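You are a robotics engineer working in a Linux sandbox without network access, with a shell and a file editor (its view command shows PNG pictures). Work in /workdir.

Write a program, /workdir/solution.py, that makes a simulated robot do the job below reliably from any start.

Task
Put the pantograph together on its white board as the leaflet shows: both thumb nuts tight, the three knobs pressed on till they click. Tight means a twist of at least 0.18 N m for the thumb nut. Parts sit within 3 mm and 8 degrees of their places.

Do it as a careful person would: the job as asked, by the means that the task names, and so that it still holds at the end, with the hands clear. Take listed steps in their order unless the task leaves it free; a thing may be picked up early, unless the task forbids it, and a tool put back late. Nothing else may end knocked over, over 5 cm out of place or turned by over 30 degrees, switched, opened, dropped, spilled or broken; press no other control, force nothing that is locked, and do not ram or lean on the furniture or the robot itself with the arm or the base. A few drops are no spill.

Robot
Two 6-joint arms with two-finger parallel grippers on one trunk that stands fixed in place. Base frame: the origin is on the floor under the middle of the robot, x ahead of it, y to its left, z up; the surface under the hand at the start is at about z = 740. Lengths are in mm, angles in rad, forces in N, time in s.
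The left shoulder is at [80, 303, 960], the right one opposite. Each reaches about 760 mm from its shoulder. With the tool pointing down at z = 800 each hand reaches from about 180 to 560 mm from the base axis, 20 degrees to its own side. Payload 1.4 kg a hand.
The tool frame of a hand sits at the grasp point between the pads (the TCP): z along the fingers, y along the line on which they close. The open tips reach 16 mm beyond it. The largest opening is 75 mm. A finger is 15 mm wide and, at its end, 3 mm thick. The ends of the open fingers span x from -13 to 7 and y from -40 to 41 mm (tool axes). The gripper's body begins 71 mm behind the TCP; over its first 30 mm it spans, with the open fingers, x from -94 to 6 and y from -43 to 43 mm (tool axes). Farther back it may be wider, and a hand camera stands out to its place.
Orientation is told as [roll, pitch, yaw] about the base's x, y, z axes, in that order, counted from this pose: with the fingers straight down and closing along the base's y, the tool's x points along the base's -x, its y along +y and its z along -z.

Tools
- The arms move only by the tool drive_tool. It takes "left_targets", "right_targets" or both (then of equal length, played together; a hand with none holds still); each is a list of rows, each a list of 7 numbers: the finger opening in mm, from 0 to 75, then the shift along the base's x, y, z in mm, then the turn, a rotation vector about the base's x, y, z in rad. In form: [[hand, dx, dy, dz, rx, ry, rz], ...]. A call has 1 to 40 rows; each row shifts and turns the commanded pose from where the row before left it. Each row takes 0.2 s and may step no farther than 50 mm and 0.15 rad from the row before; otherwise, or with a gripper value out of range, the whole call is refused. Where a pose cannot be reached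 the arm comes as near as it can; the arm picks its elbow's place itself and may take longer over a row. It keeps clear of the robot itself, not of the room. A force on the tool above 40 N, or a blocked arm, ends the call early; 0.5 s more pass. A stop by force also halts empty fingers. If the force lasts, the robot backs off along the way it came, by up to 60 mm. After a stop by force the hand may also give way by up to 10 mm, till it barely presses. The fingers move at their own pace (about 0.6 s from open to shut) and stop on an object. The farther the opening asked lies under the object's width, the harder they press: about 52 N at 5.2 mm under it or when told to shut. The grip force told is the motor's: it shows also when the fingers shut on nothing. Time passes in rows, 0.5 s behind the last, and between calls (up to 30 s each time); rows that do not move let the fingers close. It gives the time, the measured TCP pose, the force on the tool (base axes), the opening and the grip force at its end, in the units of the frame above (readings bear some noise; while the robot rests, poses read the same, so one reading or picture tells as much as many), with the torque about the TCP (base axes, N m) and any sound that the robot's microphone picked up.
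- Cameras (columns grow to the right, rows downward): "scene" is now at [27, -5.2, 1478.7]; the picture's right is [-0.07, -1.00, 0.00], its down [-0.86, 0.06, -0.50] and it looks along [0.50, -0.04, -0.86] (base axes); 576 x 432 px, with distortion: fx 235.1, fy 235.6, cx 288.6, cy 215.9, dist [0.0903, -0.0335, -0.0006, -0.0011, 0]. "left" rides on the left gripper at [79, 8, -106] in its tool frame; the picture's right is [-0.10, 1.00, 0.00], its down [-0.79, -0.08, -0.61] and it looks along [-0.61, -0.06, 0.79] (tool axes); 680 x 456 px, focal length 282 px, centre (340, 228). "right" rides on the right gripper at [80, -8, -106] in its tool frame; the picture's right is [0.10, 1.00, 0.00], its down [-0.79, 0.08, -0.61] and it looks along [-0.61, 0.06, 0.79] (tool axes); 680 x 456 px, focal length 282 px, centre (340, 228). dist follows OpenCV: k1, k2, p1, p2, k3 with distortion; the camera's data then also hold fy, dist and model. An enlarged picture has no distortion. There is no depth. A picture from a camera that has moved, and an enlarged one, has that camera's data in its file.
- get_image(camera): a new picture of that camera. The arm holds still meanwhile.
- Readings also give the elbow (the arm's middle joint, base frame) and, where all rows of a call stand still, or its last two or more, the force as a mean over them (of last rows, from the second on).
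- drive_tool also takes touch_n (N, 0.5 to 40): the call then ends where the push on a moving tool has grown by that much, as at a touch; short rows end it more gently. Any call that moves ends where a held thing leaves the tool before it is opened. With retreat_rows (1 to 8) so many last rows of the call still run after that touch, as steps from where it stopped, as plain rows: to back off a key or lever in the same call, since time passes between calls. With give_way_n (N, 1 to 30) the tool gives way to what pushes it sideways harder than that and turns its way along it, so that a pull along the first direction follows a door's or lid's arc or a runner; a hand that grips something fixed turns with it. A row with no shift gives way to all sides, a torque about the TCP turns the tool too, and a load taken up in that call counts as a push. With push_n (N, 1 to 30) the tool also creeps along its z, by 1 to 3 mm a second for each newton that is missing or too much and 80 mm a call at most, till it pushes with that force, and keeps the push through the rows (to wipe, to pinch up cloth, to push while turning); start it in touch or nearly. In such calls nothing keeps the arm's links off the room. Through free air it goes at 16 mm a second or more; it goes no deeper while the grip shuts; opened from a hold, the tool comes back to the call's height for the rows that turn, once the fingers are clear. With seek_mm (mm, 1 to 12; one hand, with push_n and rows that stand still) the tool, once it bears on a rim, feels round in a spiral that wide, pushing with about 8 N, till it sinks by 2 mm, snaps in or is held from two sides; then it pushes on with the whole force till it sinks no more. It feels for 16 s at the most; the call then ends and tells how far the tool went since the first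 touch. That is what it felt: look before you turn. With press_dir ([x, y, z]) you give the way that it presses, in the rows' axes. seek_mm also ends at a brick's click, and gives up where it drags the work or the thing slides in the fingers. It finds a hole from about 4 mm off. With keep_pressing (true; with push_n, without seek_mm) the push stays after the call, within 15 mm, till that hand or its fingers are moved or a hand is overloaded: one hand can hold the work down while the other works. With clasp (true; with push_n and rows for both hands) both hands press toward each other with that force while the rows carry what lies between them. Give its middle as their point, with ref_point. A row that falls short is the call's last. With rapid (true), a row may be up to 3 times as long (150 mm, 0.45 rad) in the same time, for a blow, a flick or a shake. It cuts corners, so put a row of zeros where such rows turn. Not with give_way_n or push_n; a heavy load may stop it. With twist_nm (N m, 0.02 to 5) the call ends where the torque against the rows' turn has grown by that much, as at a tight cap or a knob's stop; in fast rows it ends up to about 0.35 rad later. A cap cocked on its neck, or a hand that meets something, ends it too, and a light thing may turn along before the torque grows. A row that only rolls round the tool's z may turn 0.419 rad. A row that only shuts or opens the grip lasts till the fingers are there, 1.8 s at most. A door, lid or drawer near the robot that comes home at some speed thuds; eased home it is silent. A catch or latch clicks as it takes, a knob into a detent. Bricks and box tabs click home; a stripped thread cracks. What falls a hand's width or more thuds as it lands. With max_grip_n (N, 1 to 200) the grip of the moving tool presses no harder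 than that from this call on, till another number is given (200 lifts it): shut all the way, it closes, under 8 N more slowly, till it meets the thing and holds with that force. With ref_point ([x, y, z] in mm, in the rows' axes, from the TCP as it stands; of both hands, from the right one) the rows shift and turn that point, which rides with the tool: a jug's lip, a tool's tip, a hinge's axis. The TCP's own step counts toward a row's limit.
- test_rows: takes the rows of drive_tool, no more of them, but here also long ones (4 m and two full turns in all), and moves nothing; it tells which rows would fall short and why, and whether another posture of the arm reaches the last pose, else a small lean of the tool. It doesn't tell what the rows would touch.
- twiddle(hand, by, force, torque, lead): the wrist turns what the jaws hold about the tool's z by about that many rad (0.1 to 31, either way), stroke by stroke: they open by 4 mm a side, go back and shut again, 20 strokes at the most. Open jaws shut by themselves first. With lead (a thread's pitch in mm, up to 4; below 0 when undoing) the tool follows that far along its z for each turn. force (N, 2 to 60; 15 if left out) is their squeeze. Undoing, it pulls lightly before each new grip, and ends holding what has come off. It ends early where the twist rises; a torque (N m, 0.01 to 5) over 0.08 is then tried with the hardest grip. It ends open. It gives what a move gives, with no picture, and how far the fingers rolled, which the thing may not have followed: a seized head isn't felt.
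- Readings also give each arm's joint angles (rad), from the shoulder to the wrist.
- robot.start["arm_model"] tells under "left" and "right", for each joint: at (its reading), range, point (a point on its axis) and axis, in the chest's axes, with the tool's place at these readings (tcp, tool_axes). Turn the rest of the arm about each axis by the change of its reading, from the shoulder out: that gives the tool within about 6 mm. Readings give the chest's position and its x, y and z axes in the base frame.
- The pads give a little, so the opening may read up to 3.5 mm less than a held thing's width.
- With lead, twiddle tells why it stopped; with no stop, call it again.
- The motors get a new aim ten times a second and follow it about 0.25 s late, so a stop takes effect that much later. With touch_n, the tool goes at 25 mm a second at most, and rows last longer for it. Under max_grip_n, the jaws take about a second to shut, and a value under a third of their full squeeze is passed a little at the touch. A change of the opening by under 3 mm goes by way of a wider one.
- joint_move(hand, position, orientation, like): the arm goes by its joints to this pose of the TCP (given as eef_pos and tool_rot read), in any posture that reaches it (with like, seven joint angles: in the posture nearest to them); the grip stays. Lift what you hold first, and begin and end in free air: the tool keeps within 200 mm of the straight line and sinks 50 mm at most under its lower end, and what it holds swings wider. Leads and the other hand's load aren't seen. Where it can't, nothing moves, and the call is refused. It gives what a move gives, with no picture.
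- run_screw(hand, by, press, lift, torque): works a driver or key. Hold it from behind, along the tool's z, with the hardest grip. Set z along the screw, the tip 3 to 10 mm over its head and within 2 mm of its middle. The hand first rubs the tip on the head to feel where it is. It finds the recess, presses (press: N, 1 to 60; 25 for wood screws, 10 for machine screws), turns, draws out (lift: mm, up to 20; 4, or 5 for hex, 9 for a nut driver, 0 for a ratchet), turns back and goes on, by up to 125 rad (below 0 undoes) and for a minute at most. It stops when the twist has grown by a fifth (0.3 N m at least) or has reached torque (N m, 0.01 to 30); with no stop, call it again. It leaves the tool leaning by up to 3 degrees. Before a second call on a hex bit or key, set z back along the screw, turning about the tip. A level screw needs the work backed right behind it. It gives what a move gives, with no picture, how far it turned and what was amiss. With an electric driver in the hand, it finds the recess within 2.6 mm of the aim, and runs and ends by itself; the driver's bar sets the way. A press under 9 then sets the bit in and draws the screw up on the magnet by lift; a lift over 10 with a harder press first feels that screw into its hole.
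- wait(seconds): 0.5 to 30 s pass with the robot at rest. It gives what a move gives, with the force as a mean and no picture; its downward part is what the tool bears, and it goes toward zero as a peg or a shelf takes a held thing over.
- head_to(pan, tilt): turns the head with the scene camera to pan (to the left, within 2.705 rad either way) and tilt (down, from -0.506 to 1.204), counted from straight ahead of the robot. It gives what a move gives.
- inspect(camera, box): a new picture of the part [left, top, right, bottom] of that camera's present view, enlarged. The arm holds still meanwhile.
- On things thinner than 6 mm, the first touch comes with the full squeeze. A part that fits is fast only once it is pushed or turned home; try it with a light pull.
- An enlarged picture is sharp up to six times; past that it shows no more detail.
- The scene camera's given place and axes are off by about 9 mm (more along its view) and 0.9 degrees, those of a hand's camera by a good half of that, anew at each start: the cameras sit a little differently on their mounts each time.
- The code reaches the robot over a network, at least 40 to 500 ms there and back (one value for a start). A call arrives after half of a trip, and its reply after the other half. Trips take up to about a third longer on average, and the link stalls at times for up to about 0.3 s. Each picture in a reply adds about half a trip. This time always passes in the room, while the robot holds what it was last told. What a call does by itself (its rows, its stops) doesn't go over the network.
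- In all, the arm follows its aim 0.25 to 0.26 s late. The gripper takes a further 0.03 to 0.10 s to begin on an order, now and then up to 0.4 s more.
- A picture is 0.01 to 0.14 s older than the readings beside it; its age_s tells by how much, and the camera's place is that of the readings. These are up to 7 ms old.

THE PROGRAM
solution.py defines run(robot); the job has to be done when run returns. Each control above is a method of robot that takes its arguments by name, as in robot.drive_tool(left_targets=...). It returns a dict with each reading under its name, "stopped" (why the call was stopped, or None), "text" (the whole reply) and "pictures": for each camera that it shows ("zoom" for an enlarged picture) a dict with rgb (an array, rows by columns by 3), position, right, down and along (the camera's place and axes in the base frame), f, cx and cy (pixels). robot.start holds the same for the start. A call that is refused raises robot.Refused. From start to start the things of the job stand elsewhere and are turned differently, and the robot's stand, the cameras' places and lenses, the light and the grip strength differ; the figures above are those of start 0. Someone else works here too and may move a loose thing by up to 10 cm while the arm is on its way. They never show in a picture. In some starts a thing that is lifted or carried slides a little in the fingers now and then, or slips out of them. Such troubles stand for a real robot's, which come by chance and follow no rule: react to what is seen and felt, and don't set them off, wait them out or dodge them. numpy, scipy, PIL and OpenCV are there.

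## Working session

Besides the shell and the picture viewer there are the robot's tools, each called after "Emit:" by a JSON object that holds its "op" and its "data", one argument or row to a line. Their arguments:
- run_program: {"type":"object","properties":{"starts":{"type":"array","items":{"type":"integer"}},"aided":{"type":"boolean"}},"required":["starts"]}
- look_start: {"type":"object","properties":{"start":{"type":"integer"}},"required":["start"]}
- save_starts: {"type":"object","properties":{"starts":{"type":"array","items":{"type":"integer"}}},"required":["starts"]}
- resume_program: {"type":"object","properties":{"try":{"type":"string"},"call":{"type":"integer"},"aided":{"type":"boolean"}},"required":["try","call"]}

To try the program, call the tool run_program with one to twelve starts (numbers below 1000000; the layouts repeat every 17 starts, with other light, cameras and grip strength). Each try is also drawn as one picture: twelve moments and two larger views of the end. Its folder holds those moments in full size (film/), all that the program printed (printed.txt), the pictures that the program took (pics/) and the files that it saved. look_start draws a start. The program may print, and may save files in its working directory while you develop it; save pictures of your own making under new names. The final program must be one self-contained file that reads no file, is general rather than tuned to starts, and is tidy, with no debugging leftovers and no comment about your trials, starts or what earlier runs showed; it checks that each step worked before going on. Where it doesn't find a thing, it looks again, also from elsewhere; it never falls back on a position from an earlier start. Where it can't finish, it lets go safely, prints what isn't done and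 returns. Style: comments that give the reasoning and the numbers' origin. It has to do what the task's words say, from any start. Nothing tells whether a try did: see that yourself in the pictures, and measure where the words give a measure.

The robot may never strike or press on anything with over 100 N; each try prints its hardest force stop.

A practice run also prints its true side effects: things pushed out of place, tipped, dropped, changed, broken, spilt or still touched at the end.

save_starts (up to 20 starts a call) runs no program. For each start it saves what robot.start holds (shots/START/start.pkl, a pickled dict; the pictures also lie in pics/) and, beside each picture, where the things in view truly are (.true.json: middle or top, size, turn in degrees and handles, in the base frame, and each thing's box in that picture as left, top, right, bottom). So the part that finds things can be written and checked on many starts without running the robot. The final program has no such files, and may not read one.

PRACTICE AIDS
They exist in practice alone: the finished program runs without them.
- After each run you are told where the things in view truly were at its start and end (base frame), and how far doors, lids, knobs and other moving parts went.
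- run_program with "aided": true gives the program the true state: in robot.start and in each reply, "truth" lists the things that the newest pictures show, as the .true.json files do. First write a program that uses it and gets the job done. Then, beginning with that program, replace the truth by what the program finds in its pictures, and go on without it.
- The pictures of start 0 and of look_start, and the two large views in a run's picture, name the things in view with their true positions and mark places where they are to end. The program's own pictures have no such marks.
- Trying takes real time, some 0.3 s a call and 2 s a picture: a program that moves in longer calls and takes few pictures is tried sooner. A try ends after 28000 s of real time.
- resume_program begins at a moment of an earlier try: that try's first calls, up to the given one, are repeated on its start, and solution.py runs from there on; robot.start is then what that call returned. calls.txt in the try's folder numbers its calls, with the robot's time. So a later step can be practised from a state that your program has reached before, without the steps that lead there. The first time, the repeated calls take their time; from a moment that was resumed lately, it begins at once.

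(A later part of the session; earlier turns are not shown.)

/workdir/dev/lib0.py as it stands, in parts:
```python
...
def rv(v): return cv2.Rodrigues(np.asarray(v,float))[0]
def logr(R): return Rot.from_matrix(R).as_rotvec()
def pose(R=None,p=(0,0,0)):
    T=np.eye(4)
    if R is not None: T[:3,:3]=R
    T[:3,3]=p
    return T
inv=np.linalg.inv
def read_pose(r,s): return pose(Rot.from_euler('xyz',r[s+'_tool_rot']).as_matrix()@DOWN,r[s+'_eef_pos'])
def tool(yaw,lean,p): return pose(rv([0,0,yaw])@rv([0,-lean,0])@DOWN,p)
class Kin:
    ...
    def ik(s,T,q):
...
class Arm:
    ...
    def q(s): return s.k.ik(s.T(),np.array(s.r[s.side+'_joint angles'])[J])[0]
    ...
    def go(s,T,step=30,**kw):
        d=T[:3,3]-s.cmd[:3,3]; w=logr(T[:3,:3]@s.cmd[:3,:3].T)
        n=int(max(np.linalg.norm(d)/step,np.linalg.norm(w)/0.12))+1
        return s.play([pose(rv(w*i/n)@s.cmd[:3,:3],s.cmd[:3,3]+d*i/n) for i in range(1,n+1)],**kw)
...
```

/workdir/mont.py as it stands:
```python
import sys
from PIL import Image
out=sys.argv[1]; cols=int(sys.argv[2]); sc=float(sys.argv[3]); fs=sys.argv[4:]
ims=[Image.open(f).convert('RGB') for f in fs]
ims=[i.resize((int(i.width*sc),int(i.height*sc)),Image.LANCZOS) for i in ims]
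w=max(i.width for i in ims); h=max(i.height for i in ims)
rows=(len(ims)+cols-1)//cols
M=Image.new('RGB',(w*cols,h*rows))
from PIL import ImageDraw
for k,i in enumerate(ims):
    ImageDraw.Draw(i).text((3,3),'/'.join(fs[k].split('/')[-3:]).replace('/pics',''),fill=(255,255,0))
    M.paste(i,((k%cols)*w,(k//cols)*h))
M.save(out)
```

```bash
cd /workdir; python3 -c "import matplotlib; print(matplotlib.__version__)"; python3 - <<'EOF'
import pickle,numpy as np
np.set_printoptions(precision=1,suppress=True,linewidth=200)
for d in ['004_start0','004_start3']:
    L=pickle.load(open(f'runs/{d}/log.pkl','rb'))
    q0=L[0][1]
    if d=='004_start0':
      for l in L[:49]: print(round((l[1]-q0)[0]*1000), (l[2]-l[1])*1000)
    for t in ['jump','dith0.02','dith0.03','dith0.04']:
        e=np.array([l[4][:3,3]-l[3][:3,3] for l in L if l[0]==t]); q=np.array([l[2]-l[1] for l in L if l[0]==t])*1000
        print(t,e.mean(0),e.std(0),q.mean(0),q.std(0))
EOF
ls -la --time-style=full-iso runs/004*/ | grep -E "solution|printed"
```

```text
0 [-2.7 -7.4  5.1  3.  -7.8 -3.6]
4 [ -4.9 -10.9   4.6  -4.9  -9.8  -7.8]
8 [ -4.4 -11.1   0.9  -4.6  -3.4  -3.4]
12 [-4.2 -8.8 -3.3 -6.8 -9.6 -7.2]
16 [-3.9 -8.4 -5.6 -6.6 -5.9 -4.9]
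20 [ -2.4 -10.   -5.1  -8.2  -5.2  -8.3]
24 [-5.1 -6.1 -6.1 -0.1 -9.6 -8. ]
28 [ -4.1 -10.    6.5  -3.2  -5.5  -4.9]
32 [ -6.9 -12.5   1.7  -5.7  -7.5  -7.7]
36 [ -4.2 -14.6   3.9  -7.6  -7.6  -7.9]
40 [-3.5 -8.2  0.  -3.5 -7.  -4.1]
44 [ -5.5 -11.7  -2.9  -7.2 -11.3 -10.1]
48 [ -3.9 -11.4  -4.2  -5.3  -8.3  -4.4]
44 [-0.7 -7.4 -0.8  2.2 -4.6 -1.2]
40 [ 0.2 -5.   0.8  7.2 -0.5  1.7]
36 [ 3.9 -0.8  1.8  5.1  4.3  7.3]
32 [3.9 1.2 7.2 5.2 3.3 8.2]
28 [5.6 4.9 2.3 5.9 3.7 6.9]
24 [ 7.2 10.4 -3.5 10.4 10.1 10.5]
20 [ 4.4 13.8 -5.5  6.3  6.7  3.6]
16 [ 4.  16.5 -0.1 -1.2  4.4  8.1]
12 [ 4.4 16.3  5.1  0.4  4.7  5.5]
8 [ 2.3 14.8  3.2 -1.4  5.1  6.4]
4 [ 0.8 18.2  5.1  2.9  3.1  3.9]
0 [ 3.  17.4  5.5  6.3  7.3  7.1]
-4 [ 4.3 20.  -0.6  9.7  8.7  5.4]
-8 [ 3.4 18.9  0.2  9.9  6.8  2.5]
-12 [ 1.2 20.1 -0.2 12.9  6.9  6.3]
-16 [ 0.5 18.7  0.5 13.6  4.8  3.7]
-20 [ 1.7 12.8  5.1  3.9  5.1  2.9]
-24 [ 4.2 16.   6.5  5.2  7.3  7.4]
-28 [ 6.4 16.2  6.1  8.4  7.9  5.8]
-32 [ 5.1 19.2  3.1  9.5  8.9  9.4]
-36 [ 5.2 17.3  0.4  7.1  7.2  6.8]
-40 [ 5.8 14.   4.3  6.8  2.   3.6]
-44 [ 5.  14.1  6.8  6.1  3.6  9.8]
-48 [ 6.1 10.5 11.  -0.2  6.1  6.3]
-44 [ 3.   6.5  8.4 -3.6  3.4  3.2]
-40 [ 1.4  3.3  2.5 -1.5 -1.4 -0.4]
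-36 [ 0.3 -1.1 -1.3 -5.4 -0.9 -2.7]
-32 [-3.7 -3.5 -4.7 -6.7 -5.9 -3.8]
-28 [-5.8 -6.6 -9.  -4.4 -5.9 -7.9]
-24 [ -6.8 -11.3  -7.   -6.9  -7.8  -5.2]
-20 [ -6.9  -9.7 -10.9  -4.5  -8.9  -9.4]
-16 [-6.4 -9.4 -6.2 -5.7 -7.1 -7. ]
-12 [ -5.3 -10.9  -2.9  -7.4  -4.9  -6.1]
-8 [-3.9 -9.1 -3.9 -7.3 -5.3 -2.9]
-4 [-4.8 -7.5 -1.4  0.7 -8.  -7.7]
0 [ -7.9 -11.3  -5.4  -3.5  -8.8 -10.8]
jump [ 0.4 -0.5 -1.6] [3.  2.2 5. ] [-1.3  5.  -1.7  0.3  0.4 -0.9] [ 4.3 12.7  7.4  7.4  6.7  7.3]
dith0.02 [-0.2 -0.  -1.7] [0.8 0.5 1.5] [ 0.9  4.7 -0.4 -0.6  2.1  0.4] [1.  3.7 3.5 2.2 1.5 2.1]
dith0.03 [-0.3  0.1 -0.6] [0.8 0.7 1.2] [ 1.   2.3 -1.3  1.5  0.7 -0.3] [1.2 2.6 3.3 1.7 1.8 1.6]
dith0.04 [-0.  -0.6 -0.5] [0.5 0.2 0.8] [-1.3  1.5 -0.5  1.4 -0.3 -1.5] [1.1 2.  1.7 2.2 1.7 2.1]
jump [ 0.1 -0.9 -2. ] [3.  2.5 4.8] [-1.1  4.4  1.2 -1.3  1.8 -0.6] [ 5.4 13.7  8.9  6.6  6.3  6.7]
dith0.02 [-1.  -0.3 -1.8] [0.6 0.7 1.4] [ 0.8  2.7  3.1 -1.   0.7 -0.5] [1.5 4.7 2.6 3.2 0.7 2. ]
dith0.03 [-0.5 -0.5 -1.3] [0.4 0.6 1.1] [-0.1  2.4  2.  -1.3  0.9  0.7] [1.2 2.3 1.9 3.7 1.5 1.9]
dith0.04 [ 0.4 -0.9 -1.6] [0.7 0.5 1.4] [-1.5  2.7  2.6 -3.9  1.9 -1.4] [1.  2.6 3.3 2.6 1.4 1.5]
-rw-r--r-- 1 agent agent    8688 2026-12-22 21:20:16.871593132 +0000 printed.txt
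-rw-r--r-- 1 agent agent    3719 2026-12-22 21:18:14.630127572 +0000 solution.py
-rw-r--r-- 1 agent agent    8730 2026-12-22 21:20:06.637002306 +0000 printed.txt
-rw-r--r-- 1 agent agent    3719 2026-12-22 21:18:10.212549592 +0000 solution.pyTraceback (most recent call last):
  File "<string>", line 1, in <module>
    import matplotlib; print(matplotlib.__version__)
    ^^^^^^^^^^^^^^^^^
ModuleNotFoundError: No module named 'matplotlib'
```

```bash
cd /workdir/dev && cat > e2.py <<'EOF'
def run(robot):
    key=round(robot.start['left_eef_pos'][1])
    B={355:(447,-60),369:(347,-10),84:(347,140),104:(447,40),25:(347,40),-3:(347,-60),110:(447,90)}
    bc=np.array(B[min(B,key=lambda k:abs(k-key))],float)
    arms={s:Arm(robot,s) for s in ('left','right')}
    sg={'left':1,'right':-1}
    log=[];t0=time.time()
    def park(s): arms[s].go(tool(0,0,[300,sg[s]*420,940]))
    for s in arms: park(s)
    rng=np.random.default_rng(1)
    for s,a in arms.items():
        n=0
        while n<30:
            p=np.r_[bc+rng.uniform([-130,-140],[40,140]),rng.uniform(835,900)]
            az=np.arctan2(p[1]-300*sg[s],p[0]-60)
            lean=rng.uniform(0,0.8)*(n%2)
            T=tool(az+rng.uniform(-1,1)*(1.6 if lean==0 else 0.6),lean,p)
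            q,e=a.k.ik(T,a.qc)
            if e>0.1 or q[2]<0.3: continue
            a.go(T,step=40)
            pic=robot.get_image(camera=s)['pictures'][s]
            log.append(dict(side=s,pic=pic,r={k:v for k,v in a.r.items() if k not in('pictures','truth')},cmd=a.cmd.copy()))
            n+=1
        for d in [(3,0,0),(3,0,0),(-3,0,0),(-3,0,0),(-3,0,0),(0,3,0),(0,3,0),(0,-3,0),(0,-3,0),(0,-3,0)]:
            a.go(pose(rv([0,0,d[0]*0.005]))@pose(a.cmd[:3,:3])*1+pose(np.zeros((3,3)),a.cmd[:3,3]+d)-pose(np.zeros((3,3))))
            pic=robot.get_image(camera=s)['pictures'][s]
            log.append(dict(side=s,pic=pic,r={k:v for k,v in a.r.items() if k not in('pictures','truth')},cmd=a.cmd.copy()))
        a.go(pose(a.cmd[:3,:3],np.r_[a.cmd[:2,3],920]))
        park(s)
    pickle.dump(dict(log=log,bc=bc,start=robot.start),open('log.pkl','wb'))
    print(t0,time.time()-t0)
EOF
cat lib0.py e2.py > ../solution.py
```

```text
(no output)
```

Emit:
{"op": "run_program", "data": {
  "starts": [0,3,7,10,12],
  "aided": true
}}

```text
start 0: the program ran to its end; ended at 177 s after 166 calls; force stops 0; side effects: none; picture: runs/005_start0/film.png
truly, at the start (base frame, mm): threaded foot middle [333.0, -417.0, 765.0], turned -76.0 degrees; threaded foot middle [484.0, -352.0, 765.0], turned 39.0 degrees; pivot foot middle [342.0, -471.0, 765.0], turned 64.0 degrees; pivot foot middle [449.0, -406.0, 765.0], turned 64.0 degrees; long bar middle [509.0, 238.0, 756.0], turned 10.0 degrees; short bar middle [500.0, 289.0, 756.0], turned 10.0 degrees; long bar middle [492.0, 340.0, 756.0], turned 10.0 degrees; short bar middle [483.0, 392.0, 756.0], turned 10.0 degrees; lead holder middle [574.0, -387.0, 782.0], turned -99.0 degrees; ring weight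 middle [302.0, -356.0, 745.0], turned 57.0 degrees; thumb nut middle [681.0, -420.0, 748.0], turned 154.0 degrees; thumb nut middle [410.0, -461.0, 748.0], turned 54.0 degrees; pivot knob middle [292.0, -287.0, 749.0], turned -11.0 degrees; pivot knob middle [401.0, -357.0, 749.0], turned 10.0 degrees; anchor knob middle [393.0, -406.0, 749.0], turned -72.0 degrees; bar rest middle [496.0, 315.0, 746.0], turned -80.0 degrees
truly, at the end (base frame, mm): threaded foot middle [333.0, -417.0, 765.0], turned -76.0 degrees; threaded foot middle [484.0, -352.0, 765.0], turned 39.0 degrees; pivot foot middle [342.0, -471.0, 765.0], turned 64.0 degrees; pivot foot middle [449.0, -406.0, 765.0], turned 64.0 degrees; long bar middle [509.0, 238.0, 756.0], turned 10.0 degrees; short bar middle [500.0, 289.0, 756.0], turned 10.0 degrees; long bar middle [492.0, 340.0, 756.0], turned 10.0 degrees; short bar middle [483.0, 392.0, 756.0], turned 10.0 degrees; lead holder middle [574.0, -387.0, 782.0], turned -99.0 degrees; ring weight middle [302.0, -356.0, 745.0], turned 57.0 degrees; thumb nut middle [681.0, -420.0, 748.0], turned 154.0 degrees; thumb nut middle [410.0, -461.0, 748.0], turned 54.0 degrees; pivot knob middle [292.0, -287.0, 749.0], turned -11.0 degrees; pivot knob middle [401.0, -357.0, 749.0], turned 10.0 degrees; anchor knob middle [393.0, -406.0, 749.0], turned -72.0 degrees; brass collar middle [367.0, 620.0, 744.0], turned 63.0 degrees
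1797974610.9240742 201.41379809379578

start 3: the program ran to its end; ended at 180 s after 166 calls; force stops 0; side effects: none; picture: runs/005_start3/film.png
truly, at the start (base frame, mm): threaded foot middle [513.0, -259.0, 765.0], turned -37.0 degrees; threaded foot middle [380.0, -435.0, 765.0], turned 84.0 degrees; pivot foot middle [385.0, -292.0, 765.0], turned -107.0 degrees; pivot foot middle [269.0, -304.0, 765.0], turned 35.0 degrees; long bar middle [333.0, 272.0, 756.0], turned -11.0 degrees; short bar middle [343.0, 323.0, 756.0], turned -11.0 degrees; long bar middle [353.0, 375.0, 756.0], turned -11.0 degrees; short bar middle [363.0, 426.0, 756.0], turned -11.0 degrees; lead holder middle [295.0, -377.0, 782.0], turned -90.0 degrees; ring weight middle [477.0, -469.0, 745.0], turned -62.0 degrees; thumb nut middle [318.0, -272.0, 748.0], turned -93.0 degrees; thumb nut middle [626.0, -231.0, 748.0], turned 67.0 degrees; pivot knob middle [374.0, -343.0, 749.0], turned -69.0 degrees; pivot knob middle [241.0, -362.0, 749.0], turned -71.0 degrees; anchor knob middle [449.0, -375.0, 749.0], turned -17.0 degrees; holder block middle [295.0, -377.0, 762.0], turned -90.0 degrees
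truly, at the end (base frame, mm): threaded foot middle [513.0, -259.0, 765.0], turned -37.0 degrees; threaded foot middle [380.0, -435.0, 765.0], turned 84.0 degrees; pivot foot middle [385.0, -292.0, 765.0], turned -107.0 degrees; pivot foot middle [269.0, -304.0, 765.0], turned 35.0 degrees; long bar middle [333.0, 272.0, 756.0], turned -11.0 degrees; short bar middle [343.0, 323.0, 756.0], turned -11.0 degrees; long bar middle [353.0, 375.0, 756.0], turned -11.0 degrees; short bar middle [363.0, 426.0, 756.0], turned -11.0 degrees; lead holder middle [295.0, -377.0, 782.0], turned -90.0 degrees; ring weight middle [477.0, -469.0, 745.0], turned -62.0 degrees; thumb nut middle [318.0, -272.0, 748.0], turned -93.0 degrees; thumb nut middle [626.0, -231.0, 748.0], turned 67.0 degrees; pivot knob middle [374.0, -343.0, 749.0], turned -69.0 degrees; pivot knob middle [241.0, -362.0, 749.0], turned -71.0 degrees; anchor knob middle [449.0, -375.0, 749.0], turned -17.0 degrees; holder block middle [295.0, -377.0, 762.0], turned -90.0 degrees
1797974607.5307608 199.8139181137085

start 7: the program ran to its end; ended at 192 s after 166 calls; force stops 0; side effects: none; picture: runs/005_start7/film.png
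truly, at the start (base frame, mm): threaded foot middle [528.0, -73.0, 765.0], turned 18.0 degrees; threaded foot middle [229.0, -279.0, 765.0], turned 154.0 degrees; pivot foot middle [500.0, -257.0, 765.0], turned -134.0 degrees; pivot foot middle [343.0, -326.0, 765.0], turned 73.0 degrees; long bar middle [350.0, 411.0, 756.0], turned -11.0 degrees; short bar middle [359.0, 462.0, 756.0], turned -11.0 degrees; long bar middle [369.0, 513.0, 756.0], turned -11.0 degrees; short bar middle [379.0, 564.0, 756.0], turned -11.0 degrees; lead holder middle [422.0, -268.0, 782.0], turned -104.0 degrees; ring weight middle [343.0, -91.0, 745.0], turned -156.0 degrees; thumb nut middle [528.0, -23.0, 748.0], turned -130.0 degrees; thumb nut middle [236.0, -114.0, 748.0], turned -145.0 degrees; pivot knob middle [331.0, -172.0, 749.0], turned 42.0 degrees; pivot knob middle [577.0, -44.0, 749.0], turned 34.0 degrees; anchor knob middle [420.0, -162.0, 749.0], turned -112.0 degrees; pantograph board middle [347.0, 140.0, 767.0], turned -90.0 degrees
truly, at the end (base frame, mm): threaded foot middle [528.0, -73.0, 765.0], turned 18.0 degrees; threaded foot middle [229.0, -279.0, 765.0], turned 154.0 degrees; pivot foot middle [500.0, -257.0, 765.0], turned -134.0 degrees; pivot foot middle [343.0, -326.0, 765.0], turned 73.0 degrees; long bar middle [350.0, 411.0, 756.0], turned -11.0 degrees; short bar middle [359.0, 462.0, 756.0], turned -11.0 degrees; long bar middle [369.0, 513.0, 756.0], turned -11.0 degrees; short bar middle [379.0, 564.0, 756.0], turned -11.0 degrees; lead holder middle [422.0, -268.0, 782.0], turned -104.0 degrees; ring weight middle [343.0, -91.0, 745.0], turned -156.0 degrees; thumb nut middle [528.0, -23.0, 748.0], turned -130.0 degrees; thumb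 nut middle [236.0, -114.0, 748.0], turned -145.0 degrees; pivot knob middle [331.0, -172.0, 749.0], turned 42.0 degrees; pivot knob middle [577.0, -44.0, 749.0], turned 34.0 degrees; anchor knob middle [420.0, -162.0, 749.0], turned -112.0 degrees; bar rest middle [364.0, 487.0, 746.0], turned -101.0 degrees
1797974611.7833292 210.94504022598267

start 10: the program ran to its end; ended at 208 s after 166 calls; force stops 0; side effects: none; picture: runs/005_start10/film.png
truly, at the start (base frame, mm): threaded foot middle [431.0, -217.0, 765.0], turned -162.0 degrees; threaded foot middle [403.0, -339.0, 765.0], turned -21.0 degrees; pivot foot middle [570.0, -330.0, 765.0], turned 51.0 degrees; pivot foot middle [465.0, -277.0, 765.0], turned -81.0 degrees; long bar middle [484.0, 333.0, 756.0], turned -3.0 degrees; short bar middle [487.0, 385.0, 756.0], turned -3.0 degrees; long bar middle [489.0, 437.0, 756.0], turned -3.0 degrees; short bar middle [492.0, 489.0, 756.0], turned -3.0 degrees; lead holder middle [527.0, -387.0, 782.0], turned -85.0 degrees; ring weight middle [716.0, -314.0, 745.0], turned -47.0 degrees; thumb nut middle [563.0, -221.0, 748.0], turned 87.0 degrees; thumb nut middle [352.0, -366.0, 748.0], turned 145.0 degrees; pivot knob middle [644.0, -145.0, 749.0], turned -12.0 degrees; pivot knob middle [702.0, -366.0, 749.0], turned -175.0 degrees; anchor knob middle [504.0, -207.0, 749.0], turned -27.0 degrees; pantograph board middle [447.0, 40.0, 767.0], turned -90.0 degrees
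truly, at the end (base frame, mm): threaded foot middle [431.0, -217.0, 765.0], turned -162.0 degrees; threaded foot middle [403.0, -339.0, 765.0], turned -21.0 degrees; pivot foot middle [570.0, -330.0, 765.0], turned 51.0 degrees; pivot foot middle [465.0, -277.0, 765.0], turned -81.0 degrees; long bar middle [484.0, 333.0, 756.0], turned -3.0 degrees; short bar middle [487.0, 385.0, 756.0], turned -3.0 degrees; long bar middle [489.0, 437.0, 756.0], turned -3.0 degrees; short bar middle [492.0, 489.0, 756.0], turned -3.0 degrees; lead holder middle [527.0, -387.0, 782.0], turned -85.0 degrees; ring weight middle [716.0, -314.0, 745.0], turned -47.0 degrees; thumb nut middle [563.0, -221.0, 748.0], turned 87.0 degrees; thumb nut middle [352.0, -366.0, 748.0], turned 145.0 degrees; pivot knob middle [644.0, -145.0, 749.0], turned -12.0 degrees; pivot knob middle [702.0, -366.0, 749.0], turned -175.0 degrees; anchor knob middle [504.0, -207.0, 749.0], turned -27.0 degrees; bar rest middle [488.0, 411.0, 746.0], turned -93.0 degrees
1797974609.5564146 220.1462104320526

start 12: the program ran to its end; ended at 192 s after 166 calls; force stops 0; side effects: none; picture: runs/005_start12/film.png
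truly, at the start (base frame, mm): threaded foot middle [322.0, -232.0, 765.0], turned -176.0 degrees; threaded foot middle [404.0, -215.0, 765.0], turned -87.0 degrees; pivot foot middle [503.0, -212.0, 765.0], turned -124.0 degrees; pivot foot middle [407.0, -259.0, 765.0], turned -105.0 degrees; long bar middle [335.0, 313.0, 756.0], turned -21.0 degrees; short bar middle [354.0, 361.0, 756.0], turned -21.0 degrees; long bar middle [372.0, 410.0, 756.0], turned -21.0 degrees; short bar middle [390.0, 459.0, 756.0], turned -21.0 degrees; lead holder middle [412.0, -351.0, 782.0], turned -120.0 degrees; ring weight middle [422.0, -417.0, 745.0], turned 100.0 degrees; thumb nut middle [227.0, -409.0, 748.0], turned 41.0 degrees; thumb nut middle [348.0, -406.0, 748.0], turned 70.0 degrees; pivot knob middle [281.0, -235.0, 749.0], turned -59.0 degrees; pivot knob middle [204.0, -252.0, 749.0], turned -124.0 degrees; anchor knob middle [242.0, -349.0, 749.0], turned -41.0 degrees; pantograph board middle [347.0, 40.0, 767.0], turned -90.0 degrees
truly, at the end (base frame, mm): threaded foot middle [322.0, -232.0, 765.0], turned -176.0 degrees; threaded foot middle [404.0, -215.0, 765.0], turned -87.0 degrees; pivot foot middle [503.0, -212.0, 765.0], turned -124.0 degrees; pivot foot middle [407.0, -259.0, 765.0], turned -105.0 degrees; long bar middle [335.0, 313.0, 756.0], turned -21.0 degrees; short bar middle [354.0, 361.0, 756.0], turned -21.0 degrees; long bar middle [372.0, 410.0, 756.0], turned -21.0 degrees; short bar middle [390.0, 459.0, 756.0], turned -21.0 degrees; lead holder middle [412.0, -351.0, 782.0], turned -120.0 degrees; ring weight middle [422.0, -417.0, 745.0], turned 100.0 degrees; thumb nut middle [227.0, -409.0, 748.0], turned 41.0 degrees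; thumb nut middle [348.0, -406.0, 748.0], turned 70.0 degrees; pivot knob middle [281.0, -235.0, 749.0], turned -59.0 degrees; pivot knob middle [204.0, -252.0, 749.0], turned -124.0 degrees; anchor knob middle [242.0, -349.0, 749.0], turned -41.0 degrees; bar rest middle [363.0, 386.0, 746.0], turned -111.0 degrees
1797974637.430923 201.05123662948608
```

```bash
cd /workdir && df -h . | tail -1; P=runs/005_start0/pics; python3 mont.py /tmp/m.png 3 0.85 $(ls $P/*_left.png | sed -n '2,7p') $(ls $P/*_right.png | sed -n '2,4p')
```

```text
/dev/vda        252G  2.0G   80G   3% /
```

View /tmp/m.png

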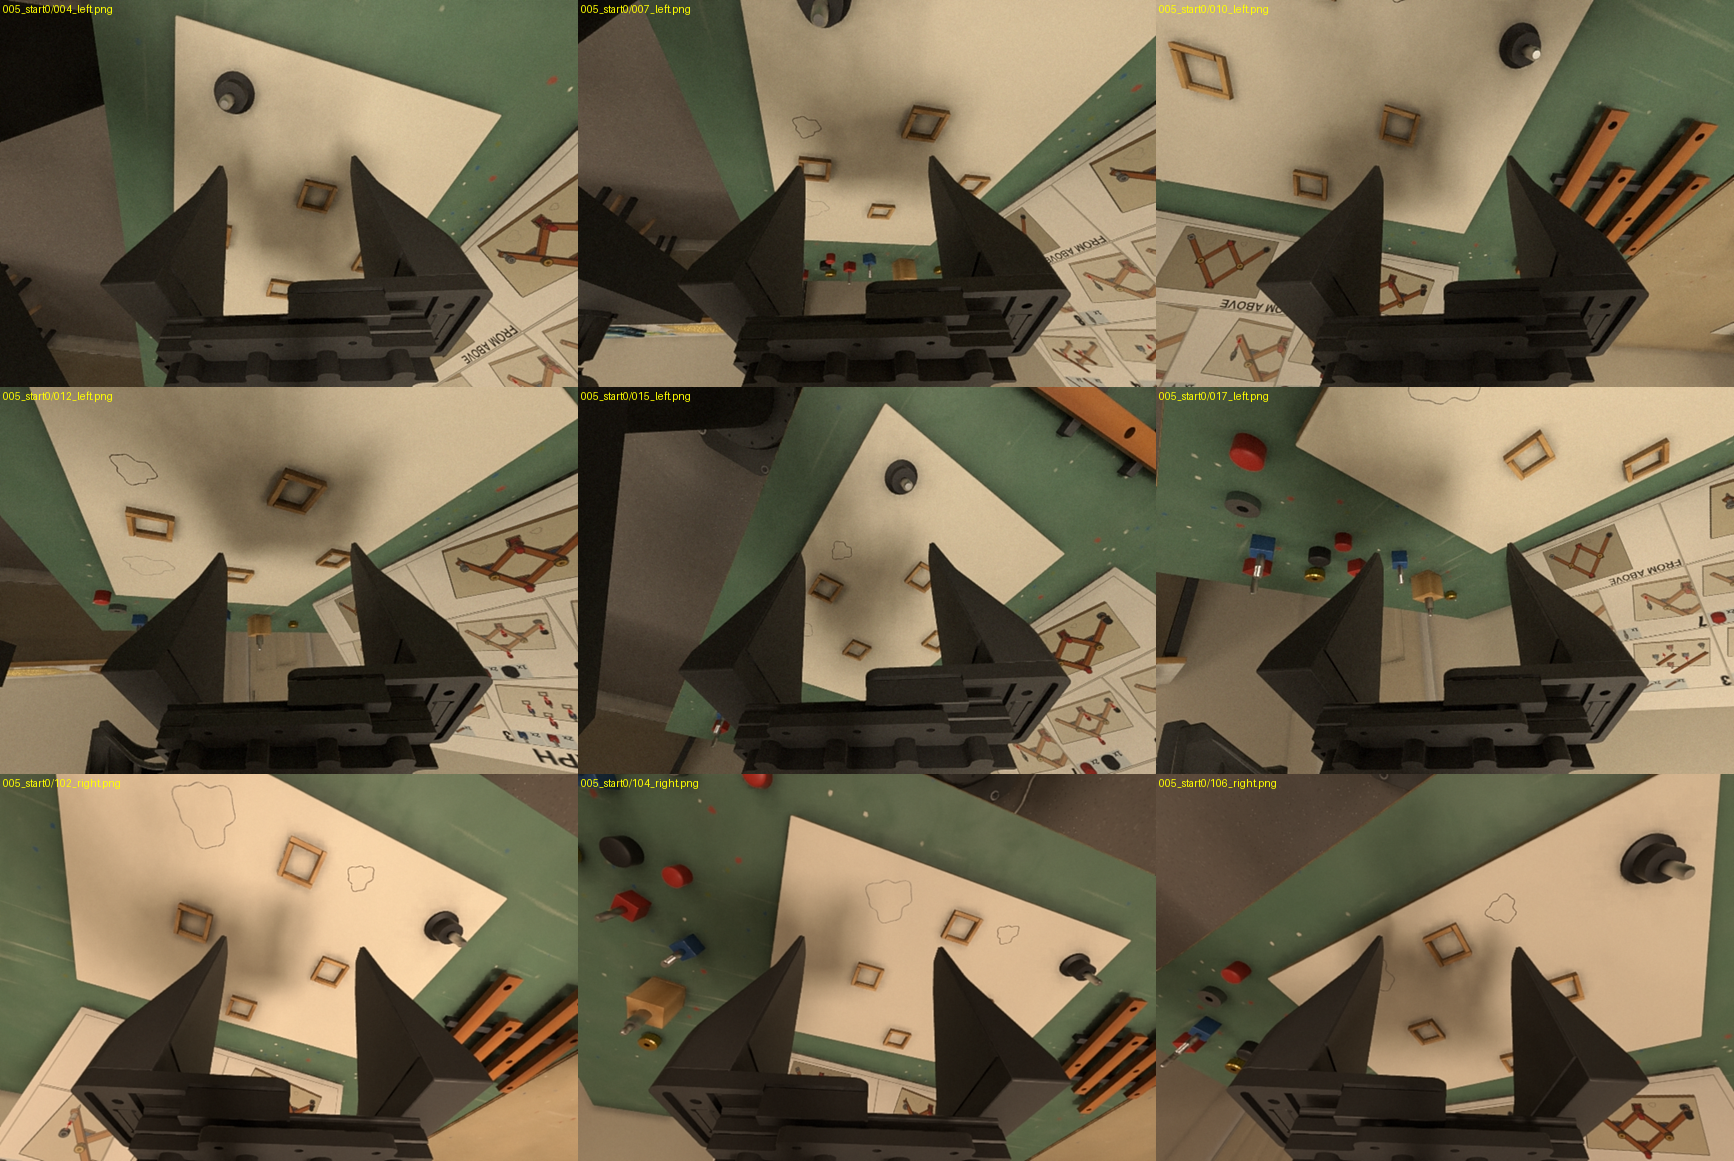

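```bash
cd /workdir/dev && python3 - <<'EOF'
from lib0 import *
import json
from PIL import Image
p=json.load(open('../runs/002_start0/pics/008_zoom.json'))
R=np.array([p['right'],p['down'],p['along']]).T;c=np.array(p['position'])
def bp(u,v,z):
    u=(u-806)/1.4;v=v/1.4
    d=R@[(u-p['cx'])/p['f'],(v-p['cy'])/p['f'],1]; return c+d*(z-c[2])/d[2]
cs=[bp(860,89,750),bp(1539,49,750),bp(846,540,750)]
print(cs)
o=(cs[1]+cs[2])/2; ex=(cs[0]-cs[2])/270; ey=(cs[0]-cs[1])/390
A=np.array([ex[:2],ey[:2]]).T
for n,(u,v,z) in dict(far=(1208,112,756),left=(1077,266,756),right=(1369,247,756),near=(1241,418,756),anch=(928,442,751)).items():
    print(n,np.linalg.solve(A,(bp(u,v,z)-o)[:2]))
D=pickle.load(open('../runs/005_start0/log.pkl','rb'))
for s in ('left','right'):
    X=[]
    for l in D['log']:
        if l['side']!=s: continue
        p=l['pic']; C=pose(np.array([p['right'],p['down'],p['along']]).T,p['position'])
        M=inv(read_pose(l['r'],s))@C
        X.append(np.r_[M[:3,3],logr(M[:3,:3])*1000])
    print(np.mean(X,0),np.std(X,0),p['f'])
for s in range(0,17,2):
    st=pickle.load(open(f'../shots/{s}/start.pkl','rb'))
    o=[]
    for sd in('left','right'):
        p=st['pictures'][sd]; C=pose(np.array([p['right'],p['down'],p['along']]).T,p['position']); M=inv(read_pose(st,sd))@C
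        o+=[np.r_[M[:3,3],logr(M[:3,:3])],p['f'],p['rgb'].shape[:2],'dist' in p]
    print(s,*o,st['pictures']['scene']['f'],st['pictures']['scene']['position'])
EOF
```

```text
[array([597.92, 149.26, 750.  ]), array([ 599.23, -244.11,  750.  ]), array([322.81, 146.14, 750.  ])]
far [100.17  -0.31]
left [ 6.08 76.99]
right [  6.39 -77.91]
near [-87.58  -0.68]
anch [-86.86 155.61]
[  78.8     7.87 -106.74 -496.34 -548.05 1601.78] [0.32 0.4  0.33 2.23 1.74 1.15] 282.3
[  79.24   -8.38 -106.34 -533.55 -483.95 1415.52] [0.58 0.41 0.45 1.72 1.81 0.97] 282.3
0 [  79.08    7.48 -106.93   -0.5    -0.55    1.6 ] 282.3 (456, 680) False [  78.74   -8.26 -106.     -0.53   -0.48    1.42] 282.3 (456, 680) False 235.1 [  27.    -5.2 1478.7]
2 [  78.75    8.   -107.13   -0.49   -0.55    1.6 ] 282.3 (456, 680) False [  78.48   -7.24 -106.6    -0.53   -0.48    1.41] 282.3 (456, 680) False 256.7 [  37.6   -3.9 1490.3]
4 [  80.12    7.48 -107.37   -0.5    -0.55    1.6 ] 282.3 (456, 680) False [  80.46   -8.47 -106.29   -0.54   -0.48    1.41] 282.3 (456, 680) False 239.1 [  20.1    0.9 1472.5]
6 [  80.22    8.26 -107.07   -0.5    -0.55    1.6 ] 282.3 (456, 680) False [  80.16   -7.19 -106.57   -0.53   -0.48    1.42] 282.3 (456, 680) False 225.9 [  28.6    6.3 1480.2]
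8 [  79.61    6.92 -106.98   -0.5    -0.55    1.6 ] 282.3 (456, 680) False [  79.43   -9.03 -106.34   -0.53   -0.48    1.42] 282.3 (456, 680) False 233.0 [  29.8  -13.1 1482.4]
10 [  78.25    8.16 -105.66   -0.5    -0.55    1.6 ] 282.3 (456, 680) False [  79.16   -7.01 -106.34   -0.53   -0.48    1.41] 282.3 (456, 680) False 228.6 [  30.8    4.3 1482.3]
12 [  79.88    8.17 -107.13   -0.5    -0.55    1.6 ] 282.3 (456, 680) False [  80.31   -7.49 -106.44   -0.53   -0.48    1.42] 282.3 (456, 680) False 260.1 [  19.4    2.6 1472. ]
14 [  79.85    8.45 -107.19   -0.5    -0.55    1.6 ] 282.3 (456, 680) False [  80.3    -6.92 -106.11   -0.53   -0.49    1.42] 282.3 (456, 680) False 242.9 [  23.    -8.8 1475.2]
16 [  78.94    8.04 -107.28   -0.5    -0.55    1.6 ] 282.3 (456, 680) False [  78.67   -7.02 -106.66   -0.53   -0.48    1.42] 282.3 (456, 680) False 242.6 [  18.1   15.8 1472.3]
```

```bash
cd /workdir/dev && cat > b0.py <<'EOF'
from lib0 import *
from scipy.optimize import least_squares
from scipy.ndimage import gaussian_filter1d
def campose(p): return pose(Rot.from_matrix(np.array([p['right'],p['down'],p['along']]).T).as_matrix(),p['position'])
def proj(p,C,P):
    X=(P-C[:3,3])@C[:3,:3]
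    return X[:,:2]/np.maximum(X[:,2:],1)*p['f']+[p['cx']-.5,p['cy']-.5],X[:,2]
def rect(c,hx,hy,z,n,m=0.12):
    t=np.linspace(m,1-m,n)[:,None]; V=np.array([[hx,hy,z],[-hx,hy,z],[-hx,-hy,z],[hx,-hy,z]])+np.r_[c,0]
    P=[];O=[];Tn=[]
    for i in range(4):
        a,b=V[i],V[(i+1)%4]; d=(b-a)/np.linalg.norm(b-a)
        P.append(a+t*(b-a)); Tn.append(np.tile(d,(n,1))); O.append(np.tile([d[1],-d[0],0],(n,1)))
    return np.vstack(P),np.vstack(Tn),np.vstack(O)
G0=np.array([-87,93.46,78.42,15.5,11.5,6,0,0])  # x0,dx,dy,outer,inner,h,y0,bias
def model(g,eye):
    """board top at z=0; out direction points to the dark side"""
    P,Tn,O=rect([0,0],135+g[7],195+g[7],0,50,0.02); L=[(P,Tn,O,np.zeros(len(P)))]
    for c in [(g[0],g[6]),(g[0]+g[1],g[6]+g[2]),(g[0]+g[1],g[6]-g[2]),(g[0]+2*g[1],g[6])]:
        P,Tn,O=rect(c,g[3],g[3],0,6); front=((eye-P)*O).sum(1)>0; P[~front,2]=g[5]; L.append((P,Tn,-O,np.ones(len(P))))
        P,Tn,O=rect(c,g[4],g[4],0,3,0.35); front=((eye-P)*O).sum(1)<0; P[~front,2]=g[5]
        d=eye-P; L.append((P,Tn,O,np.where(np.hypot(d[:,0],d[:,1])<1.1*d[:,2],1,-1)))
    return [np.concatenate(x) for x in zip(*L)]
def fix(p,C,mask,g=G0,rngs=(40,20,8,4,2.5)):
    im=p['rgb'].astype(np.float32); ch=cv2.GaussianBlur(im[...,2]*0.5+im[...,0]*0.25+im[...,1]*.25,(0,0),0.6)
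    lg=np.log(im+8); green=cv2.GaussianBlur(lg[...,1]-lg[...,0],(0,0),1)
    for it,R in enumerate(rngs):
        eye=C[:3,3].copy()
        P,Tn,O,K=model(g,eye)
        u,z=proj(p,C,P); t=proj(p,C,P+Tn*.1)[0]-u; t/=np.linalg.norm(t,axis=1)[:,None]+1e-9
        n=np.c_[t[:,1],-t[:,0]]; n*=np.sign(((proj(p,C,P+O*.1)[0]-u)*n).sum(1))[:,None]
        s=np.arange(-R-3,R+3.01,.25)
        X=(u[:,None]+n[:,None]*s[None,:,None]).astype(np.float32)
        pr=cv2.remap(ch,X[...,0],X[...,1],cv2.INTER_CUBIC,borderMode=cv2.BORDER_REPLICATE); mk=cv2.remap(mask,X[...,0],X[...,1],cv2.INTER_NEAREST,borderValue=1)
        d=-gaussian_filter1d(pr,2,axis=1,order=1)*4
        if R>10:
            Y=X+(n[:,None]*7).astype(np.float32); d*=cv2.remap(green,Y[...,0],Y[...,1],cv2.INTER_LINEAR)>0.0
        d[mk>0]=0; d[:,abs(s)>R]=0
        j=d.argmax(1); i=np.arange(len(j)); j=np.clip(j,1,len(s)-2)
        ok=(d[i,j]>5)&(z>20)&(K>=0)&(d[i,j-1]>0)&(d[i,j+1]>0)
        if R>10: ok&=K==0
        off=s[j]+.25*.5*(d[i,j-1]-d[i,j+1])/(d[i,j-1]-2*d[i,j]+d[i,j+1]-1e-9)
        tg=(u+n*off[:,None])[ok]; n=n[ok]
        def f(x): 
            C2=pose(rv(x[3:])@C[:3,:3],C[:3,3]+x[:3]); return np.r_[((proj(p,C2,P[ok])[0]-tg)*n).sum(1),x*np.r_[[.01]*3,[1]*3]*R]
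        so=least_squares(f,np.zeros(6),loss='cauchy',f_scale=R/8,x_scale=[1,1,1,.005,.005,.005]); x=so.x
        C=pose(rv(x[3:])@C[:3,:3],C[:3,3]+x[:3])
    r=f(x)[:-6]
    cov=inv(so.jac.T@so.jac)
    return C,dict(ok=ok,tg=tg,n=n,r=r,eye=eye,K=K[ok],sd=np.sqrt(np.diag(cov)))
def masks(D):
    M={}
    for s in('left','right'):
        g=np.percentile([l['pic']['rgb'].max(2) for l in D['log'] if l['side']==s][:30],80,axis=0)
        m=(g<100).astype(np.uint8); m[:150]=0; m[400:,150:560]=1
        M[s]=cv2.dilate(m,np.ones((9,9),np.uint8))
    return M
if __name__=='__main__':
  out={}
  for st in (0,3,7,10,12):
    D=pickle.load(open(f'../runs/005_start{st}/log.pkl','rb')); M=masks(D)
    B=pose(None,np.r_[D['bc'],750]); res=[]; corr={'left':[],'right':[]}
    for k,l in enumerate(D['log']):
        p=l['pic']; Cr=campose(p); s=l['side']
        c=np.median(corr[s],0) if corr[s] else np.zeros(6)
        C,i=fix(p,inv(B)@Cr@pose(rv(c[3:]),c[:3]),M[s])
        E=inv(Cr)@B@C; good=(abs(i['r'])<0.6).mean()
        if good>0.75: corr[s].append(np.r_[E[:3,3],logr(E[:3,:3])])
        if st==0 and k%2==0: print(s,len(i['r']),round(good,2),round(np.median(abs(i['r'])),2),(B@C)[:3,3]-Cr[:3,3],np.degrees(logr(C[:3,:3]@Cr[:3,:3].T)),i['sd'][:3])
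        res.append(dict(side=s,C=C,Cr=Cr,info=i,good=good,r=l['r'],cmd=l['cmd'],p={k:v for k,v in p.items() if k!='rgb'}))
    print(st,np.mean([r['good']>0.75 for r in res]))
    D['start'].pop('pictures')
    out[st]=dict(res=res,B=B,start=D['start'])
  pickle.dump(out,open('fix5.pkl','wb'))
EOF
time python3 b0.py
```

```text
left 142 0.8 0.08 [14.44 -3.32  3.4 ] [ 5.64  1.57 -1.8 ] [1.93 0.67 0.89]
left 154 0.69 0.19 [ 6.7   0.37 -8.29] [ 5.05  1.69 -1.74] [0.97 1.65 0.5 ]
left 182 0.77 0.11 [16.13 -1.62  3.64] [ 5.79  1.25 -1.77] [1.24 1.   1.45]
left 190 0.75 0.11 [  5.6    7.96 -14.31] [ 4.78 -0.25 -2.18] [0.46 1.04 0.86]
left 176 0.64 0.18 [ 9.3 -5.4 -0.4] [ 6.41 -0.45 -1.69] [1.   0.47 0.39]
left 227 0.74 0.11 [11.08 -1.95 -0.03] [ 5.47  1.05 -1.84] [0.93 0.52 0.54]
left 162 0.57 0.52 [13.02 -0.24 -2.74] [ 6.01 -0.16 -1.6 ] [1.01 0.79 1.18]
left 195 0.78 0.1 [10.92 -0.01 -2.17] [ 5.03  1.25 -2.15] [0.84 0.7  1.03]
left 175 0.77 0.1 [15.21  0.04  1.16] [ 4.17 -0.02 -1.86] [0.61 0.41 0.72]
left 138 0.83 0.09 [10.09  5.08 -6.34] [ 4.59 -0.01 -1.87] [3.64 2.13 4.63]
left 167 0.72 0.17 [  5.43   9.76 -16.06] [ 4.78 -0.51 -1.78] [0.47 0.74 0.76]
left 146 0.64 0.19 [ 6.92 -2.13 -6.76] [ 7.67 -0.41 -1.77] [0.64 0.71 0.39]
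left 76 0.92 0.05 [-6.96  0.82  0.6 ] [ 4.65  0.99 -2.14] [1.71 1.91 1.94]
left 157 0.68 0.24 [10.61 -6.62  0.95] [ 5.94  0.23 -1.87] [2.51 0.89 0.67]
left 186 0.59 0.33 [11.56 -2.24 -1.89] [ 6.18  0.06 -1.6 ] [1.6  0.7  1.15]
left 228 0.89 0.09 [ 5.74  1.76 -0.99] [ 5.61  1.77 -0.6 ] [0.64 0.23 0.46]
left 231 0.88 0.09 [ 5.76  2.41 -1.25] [ 5.53  1.81 -0.46] [0.65 0.24 0.47]
left 227 0.88 0.09 [ 5.43  2.5  -1.14] [ 5.53  1.93 -0.14] [0.65 0.24 0.47]
left 230 0.89 0.08 [ 5.58  1.85 -1.13] [ 5.62  1.8  -0.55] [0.64 0.23 0.46]
left 231 0.88 0.09 [ 6.13  3.66 -0.97] [ 5.63  1.73 -0.32] [0.64 0.23 0.46]
right 238 0.76 0.1 [10.   -3.29 -3.53] [-2.61  3.77 -3.28] [0.42 0.65 0.26]
right 203 0.77 0.1 [14.89 -9.09 -7.45] [-2.57  3.98 -3.32] [0.24 0.62 0.35]
right 166 0.63 0.21 [ 9.51 -4.22 -3.61] [-3.13  3.21 -3.54] [0.64 0.72 0.82]
right 243 0.77 0.11 [14.48 -7.94 -6.6 ] [-2.85  3.4  -3.23] [0.43 0.55 0.5 ]
right 215 0.84 0.12 [  2.45  -0.61 -10.26] [-1.38  3.74 -3.13] [1.25 0.34 0.42]
right 198 0.71 0.15 [ 7.58 -4.01 -3.65] [-2.96  3.23 -3.43] [0.58 0.6  0.47]
right 208 0.67 0.16 [13.99 -7.32 -7.34] [-1.39  4.09 -3.4 ] [0.71 0.72 0.47]
right 223 0.73 0.1 [12.86 -6.21 -4.96] [-2.98  3.37 -3.41] [0.41 0.6  0.39]
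right 133 0.77 0.1 [ 5.87 -9.76 -6.06] [ 0.5   3.46 -2.48] [1.16 1.06 0.43]
right 217 0.65 0.14 [11.56 -2.9  -4.32] [-1.76  4.03 -3.24] [0.72 0.83 0.25]
right 182 0.69 0.21 [ 6.94 -3.31 -3.31] [-2.94  3.46 -3.54] [1.15 0.58 0.8 ]
right 167 0.66 0.15 [ 7.25 -5.02 -3.74] [-2.92  2.6  -3.56] [0.79 0.78 0.75]
right 172 0.69 0.12 [13.02 -6.36 -4.7 ] [-3.34  3.19 -3.38] [0.41 0.6  0.57]
right 187 0.67 0.11 [11.61 -2.97 -4.1 ] [-1.69  4.35 -3.1 ] [0.78 0.55 0.3 ]
right 197 0.74 0.18 [ 1.81 -2.89 -9.37] [-2.1   3.65 -3.22] [1.5  0.54 0.33]
right 130 0.74 0.11 [ 6.4  -6.46 -7.08] [-2.38  4.39 -3.2 ] [0.66 0.92 0.45]
right 126 0.72 0.11 [ 5.94 -6.43 -9.22] [-2.73  4.61 -3.12] [0.79 1.19 0.43]
right 124 0.73 0.14 [ 7.92 -6.33 -7.58] [-2.49  4.45 -3.22] [0.68 1.03 0.45]
right 132 0.73 0.08 [ 8.27 -6.9  -6.95] [-2.32  4.32 -3.21] [0.67 0.87 0.45]
right 124 0.72 0.1 [ 7.   -5.43 -7.5 ] [-2.55  4.43 -3.15] [0.63 0.9  0.45]
0 0.575
3 0.4
7 0.5125
10 0.6625
12 0.675
real	0m18.135s
user	0m18.561s
sys	0m0.345s
```

```bash
cd /workdir/dev && cat > b1.py <<'EOF'
from b0 import *
out=pickle.load(open('fix5.pkl','rb'))
g=G0.copy(); ex=np.zeros(3)
Ds={st:pickle.load(open(f'../runs/005_start{st}/log.pkl','rb')) for st in out}
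Ms={st:masks(D) for st,D in Ds.items()}
def adj(p,ex): return dict(p,f=p['f']+ex[0],cx=p['cx']+ex[1],cy=p['cy']+ex[2])
for it,sc in enumerate([1.5,1,.5,.3,.3]):
    H=0;b=0;per={}
    for st,o in out.items():
        for r,l in zip(o['res'],Ds[st]['log']):
            r['C'],r['info']=fix(adj(l['pic'],ex),r['C'],Ms[st][r['side']],g,(4,2.5)); i=r['info']; C=r['C']
            r['good']=(abs(i['r'])<0.6).mean()
            if r['good']<0.55: continue
            def f(x):
                C2=pose(rv(x[3:6])@C[:3,:3],C[:3,3]+x[:3])
                return ((proj(adj(r['p'],ex+x[14:]),C2,model(g+x[6:14],i['eye'])[0][i['ok']])[0]-i['tg'])*i['n']).sum(1)
            r0=f(np.zeros(17)); Jm=np.array([(f(np.eye(17)[k]*1e-4)-r0)/1e-4 for k in range(17)]).T
            w=1/(1+(r0/sc)**2); h=Jm.T@(Jm*w[:,None])+1e-6*np.eye(17); bb=Jm.T@(w*r0)
            S=h[6:,:6]@inv(h[:6,:6]); hh=h[6:,6:]-S@h[:6,6:]; b2=bb[6:]-S@bb[:6]; H=H+hh; b=b+b2
            e=per.setdefault((st,r['side']),[0,0]); e[0]+=hh; e[1]+=b2
    H[7,7]+=1e9
    d=-np.linalg.solve(H,b); g+=d[:8]; ex+=d[8:]
    print(g,ex,np.mean([r['good'] for o in out.values() for r in o['res']]))
for k,(h,b) in per.items(): print(k,ex-np.linalg.solve(h[8:,8:],b[8:]))
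pickle.dump(out,open('fix5b.pkl','wb'))
EOF
time python3 b1.py
```

```text
[-87.61  93.98  78.15  16.12  11.63   5.44  -0.02  -0.  ] [-0.82 -0.09 -0.71] 0.7694695019679898
[-87.94  94.34  77.88  16.56  11.64   5.04  -0.04  -0.  ] [-0.67 -0.03 -0.52] 0.8414899814914473
[-87.98  94.4   77.84  16.62  11.63   5.08  -0.04  -0.  ] [-0.49  0.01 -0.4 ] 0.9288146797599688
[-88.    94.41  77.83  16.62  11.63   5.15  -0.03  -0.  ] [-0.35  0.03 -0.32] 0.9369392852424586
[-88.    94.42  77.83  16.62  11.63   5.19  -0.03  -0.  ] [-0.3   0.04 -0.29] 0.9376476662970968
(0, 'left') [-0.67 -0.42 -0.4 ]
(0, 'right') [-0.56  0.16 -0.33]
(3, 'left') [-0.45  0.07 -0.34]
(3, 'right') [-0.48  0.11 -0.31]
(7, 'left') [-0.24 -0.14 -0.38]
(7, 'right') [-0.32  0.28 -0.29]
(10, 'left') [-0.28  0.06 -0.56]
(10, 'right') [0.3  0.01 0.29]
(12, 'left') [-0.11 -0.   -0.15]
(12, 'right') [ 0.08  0.29 -0.07]
real	0m51.999s
user	0m51.688s
sys	0m0.412s
```

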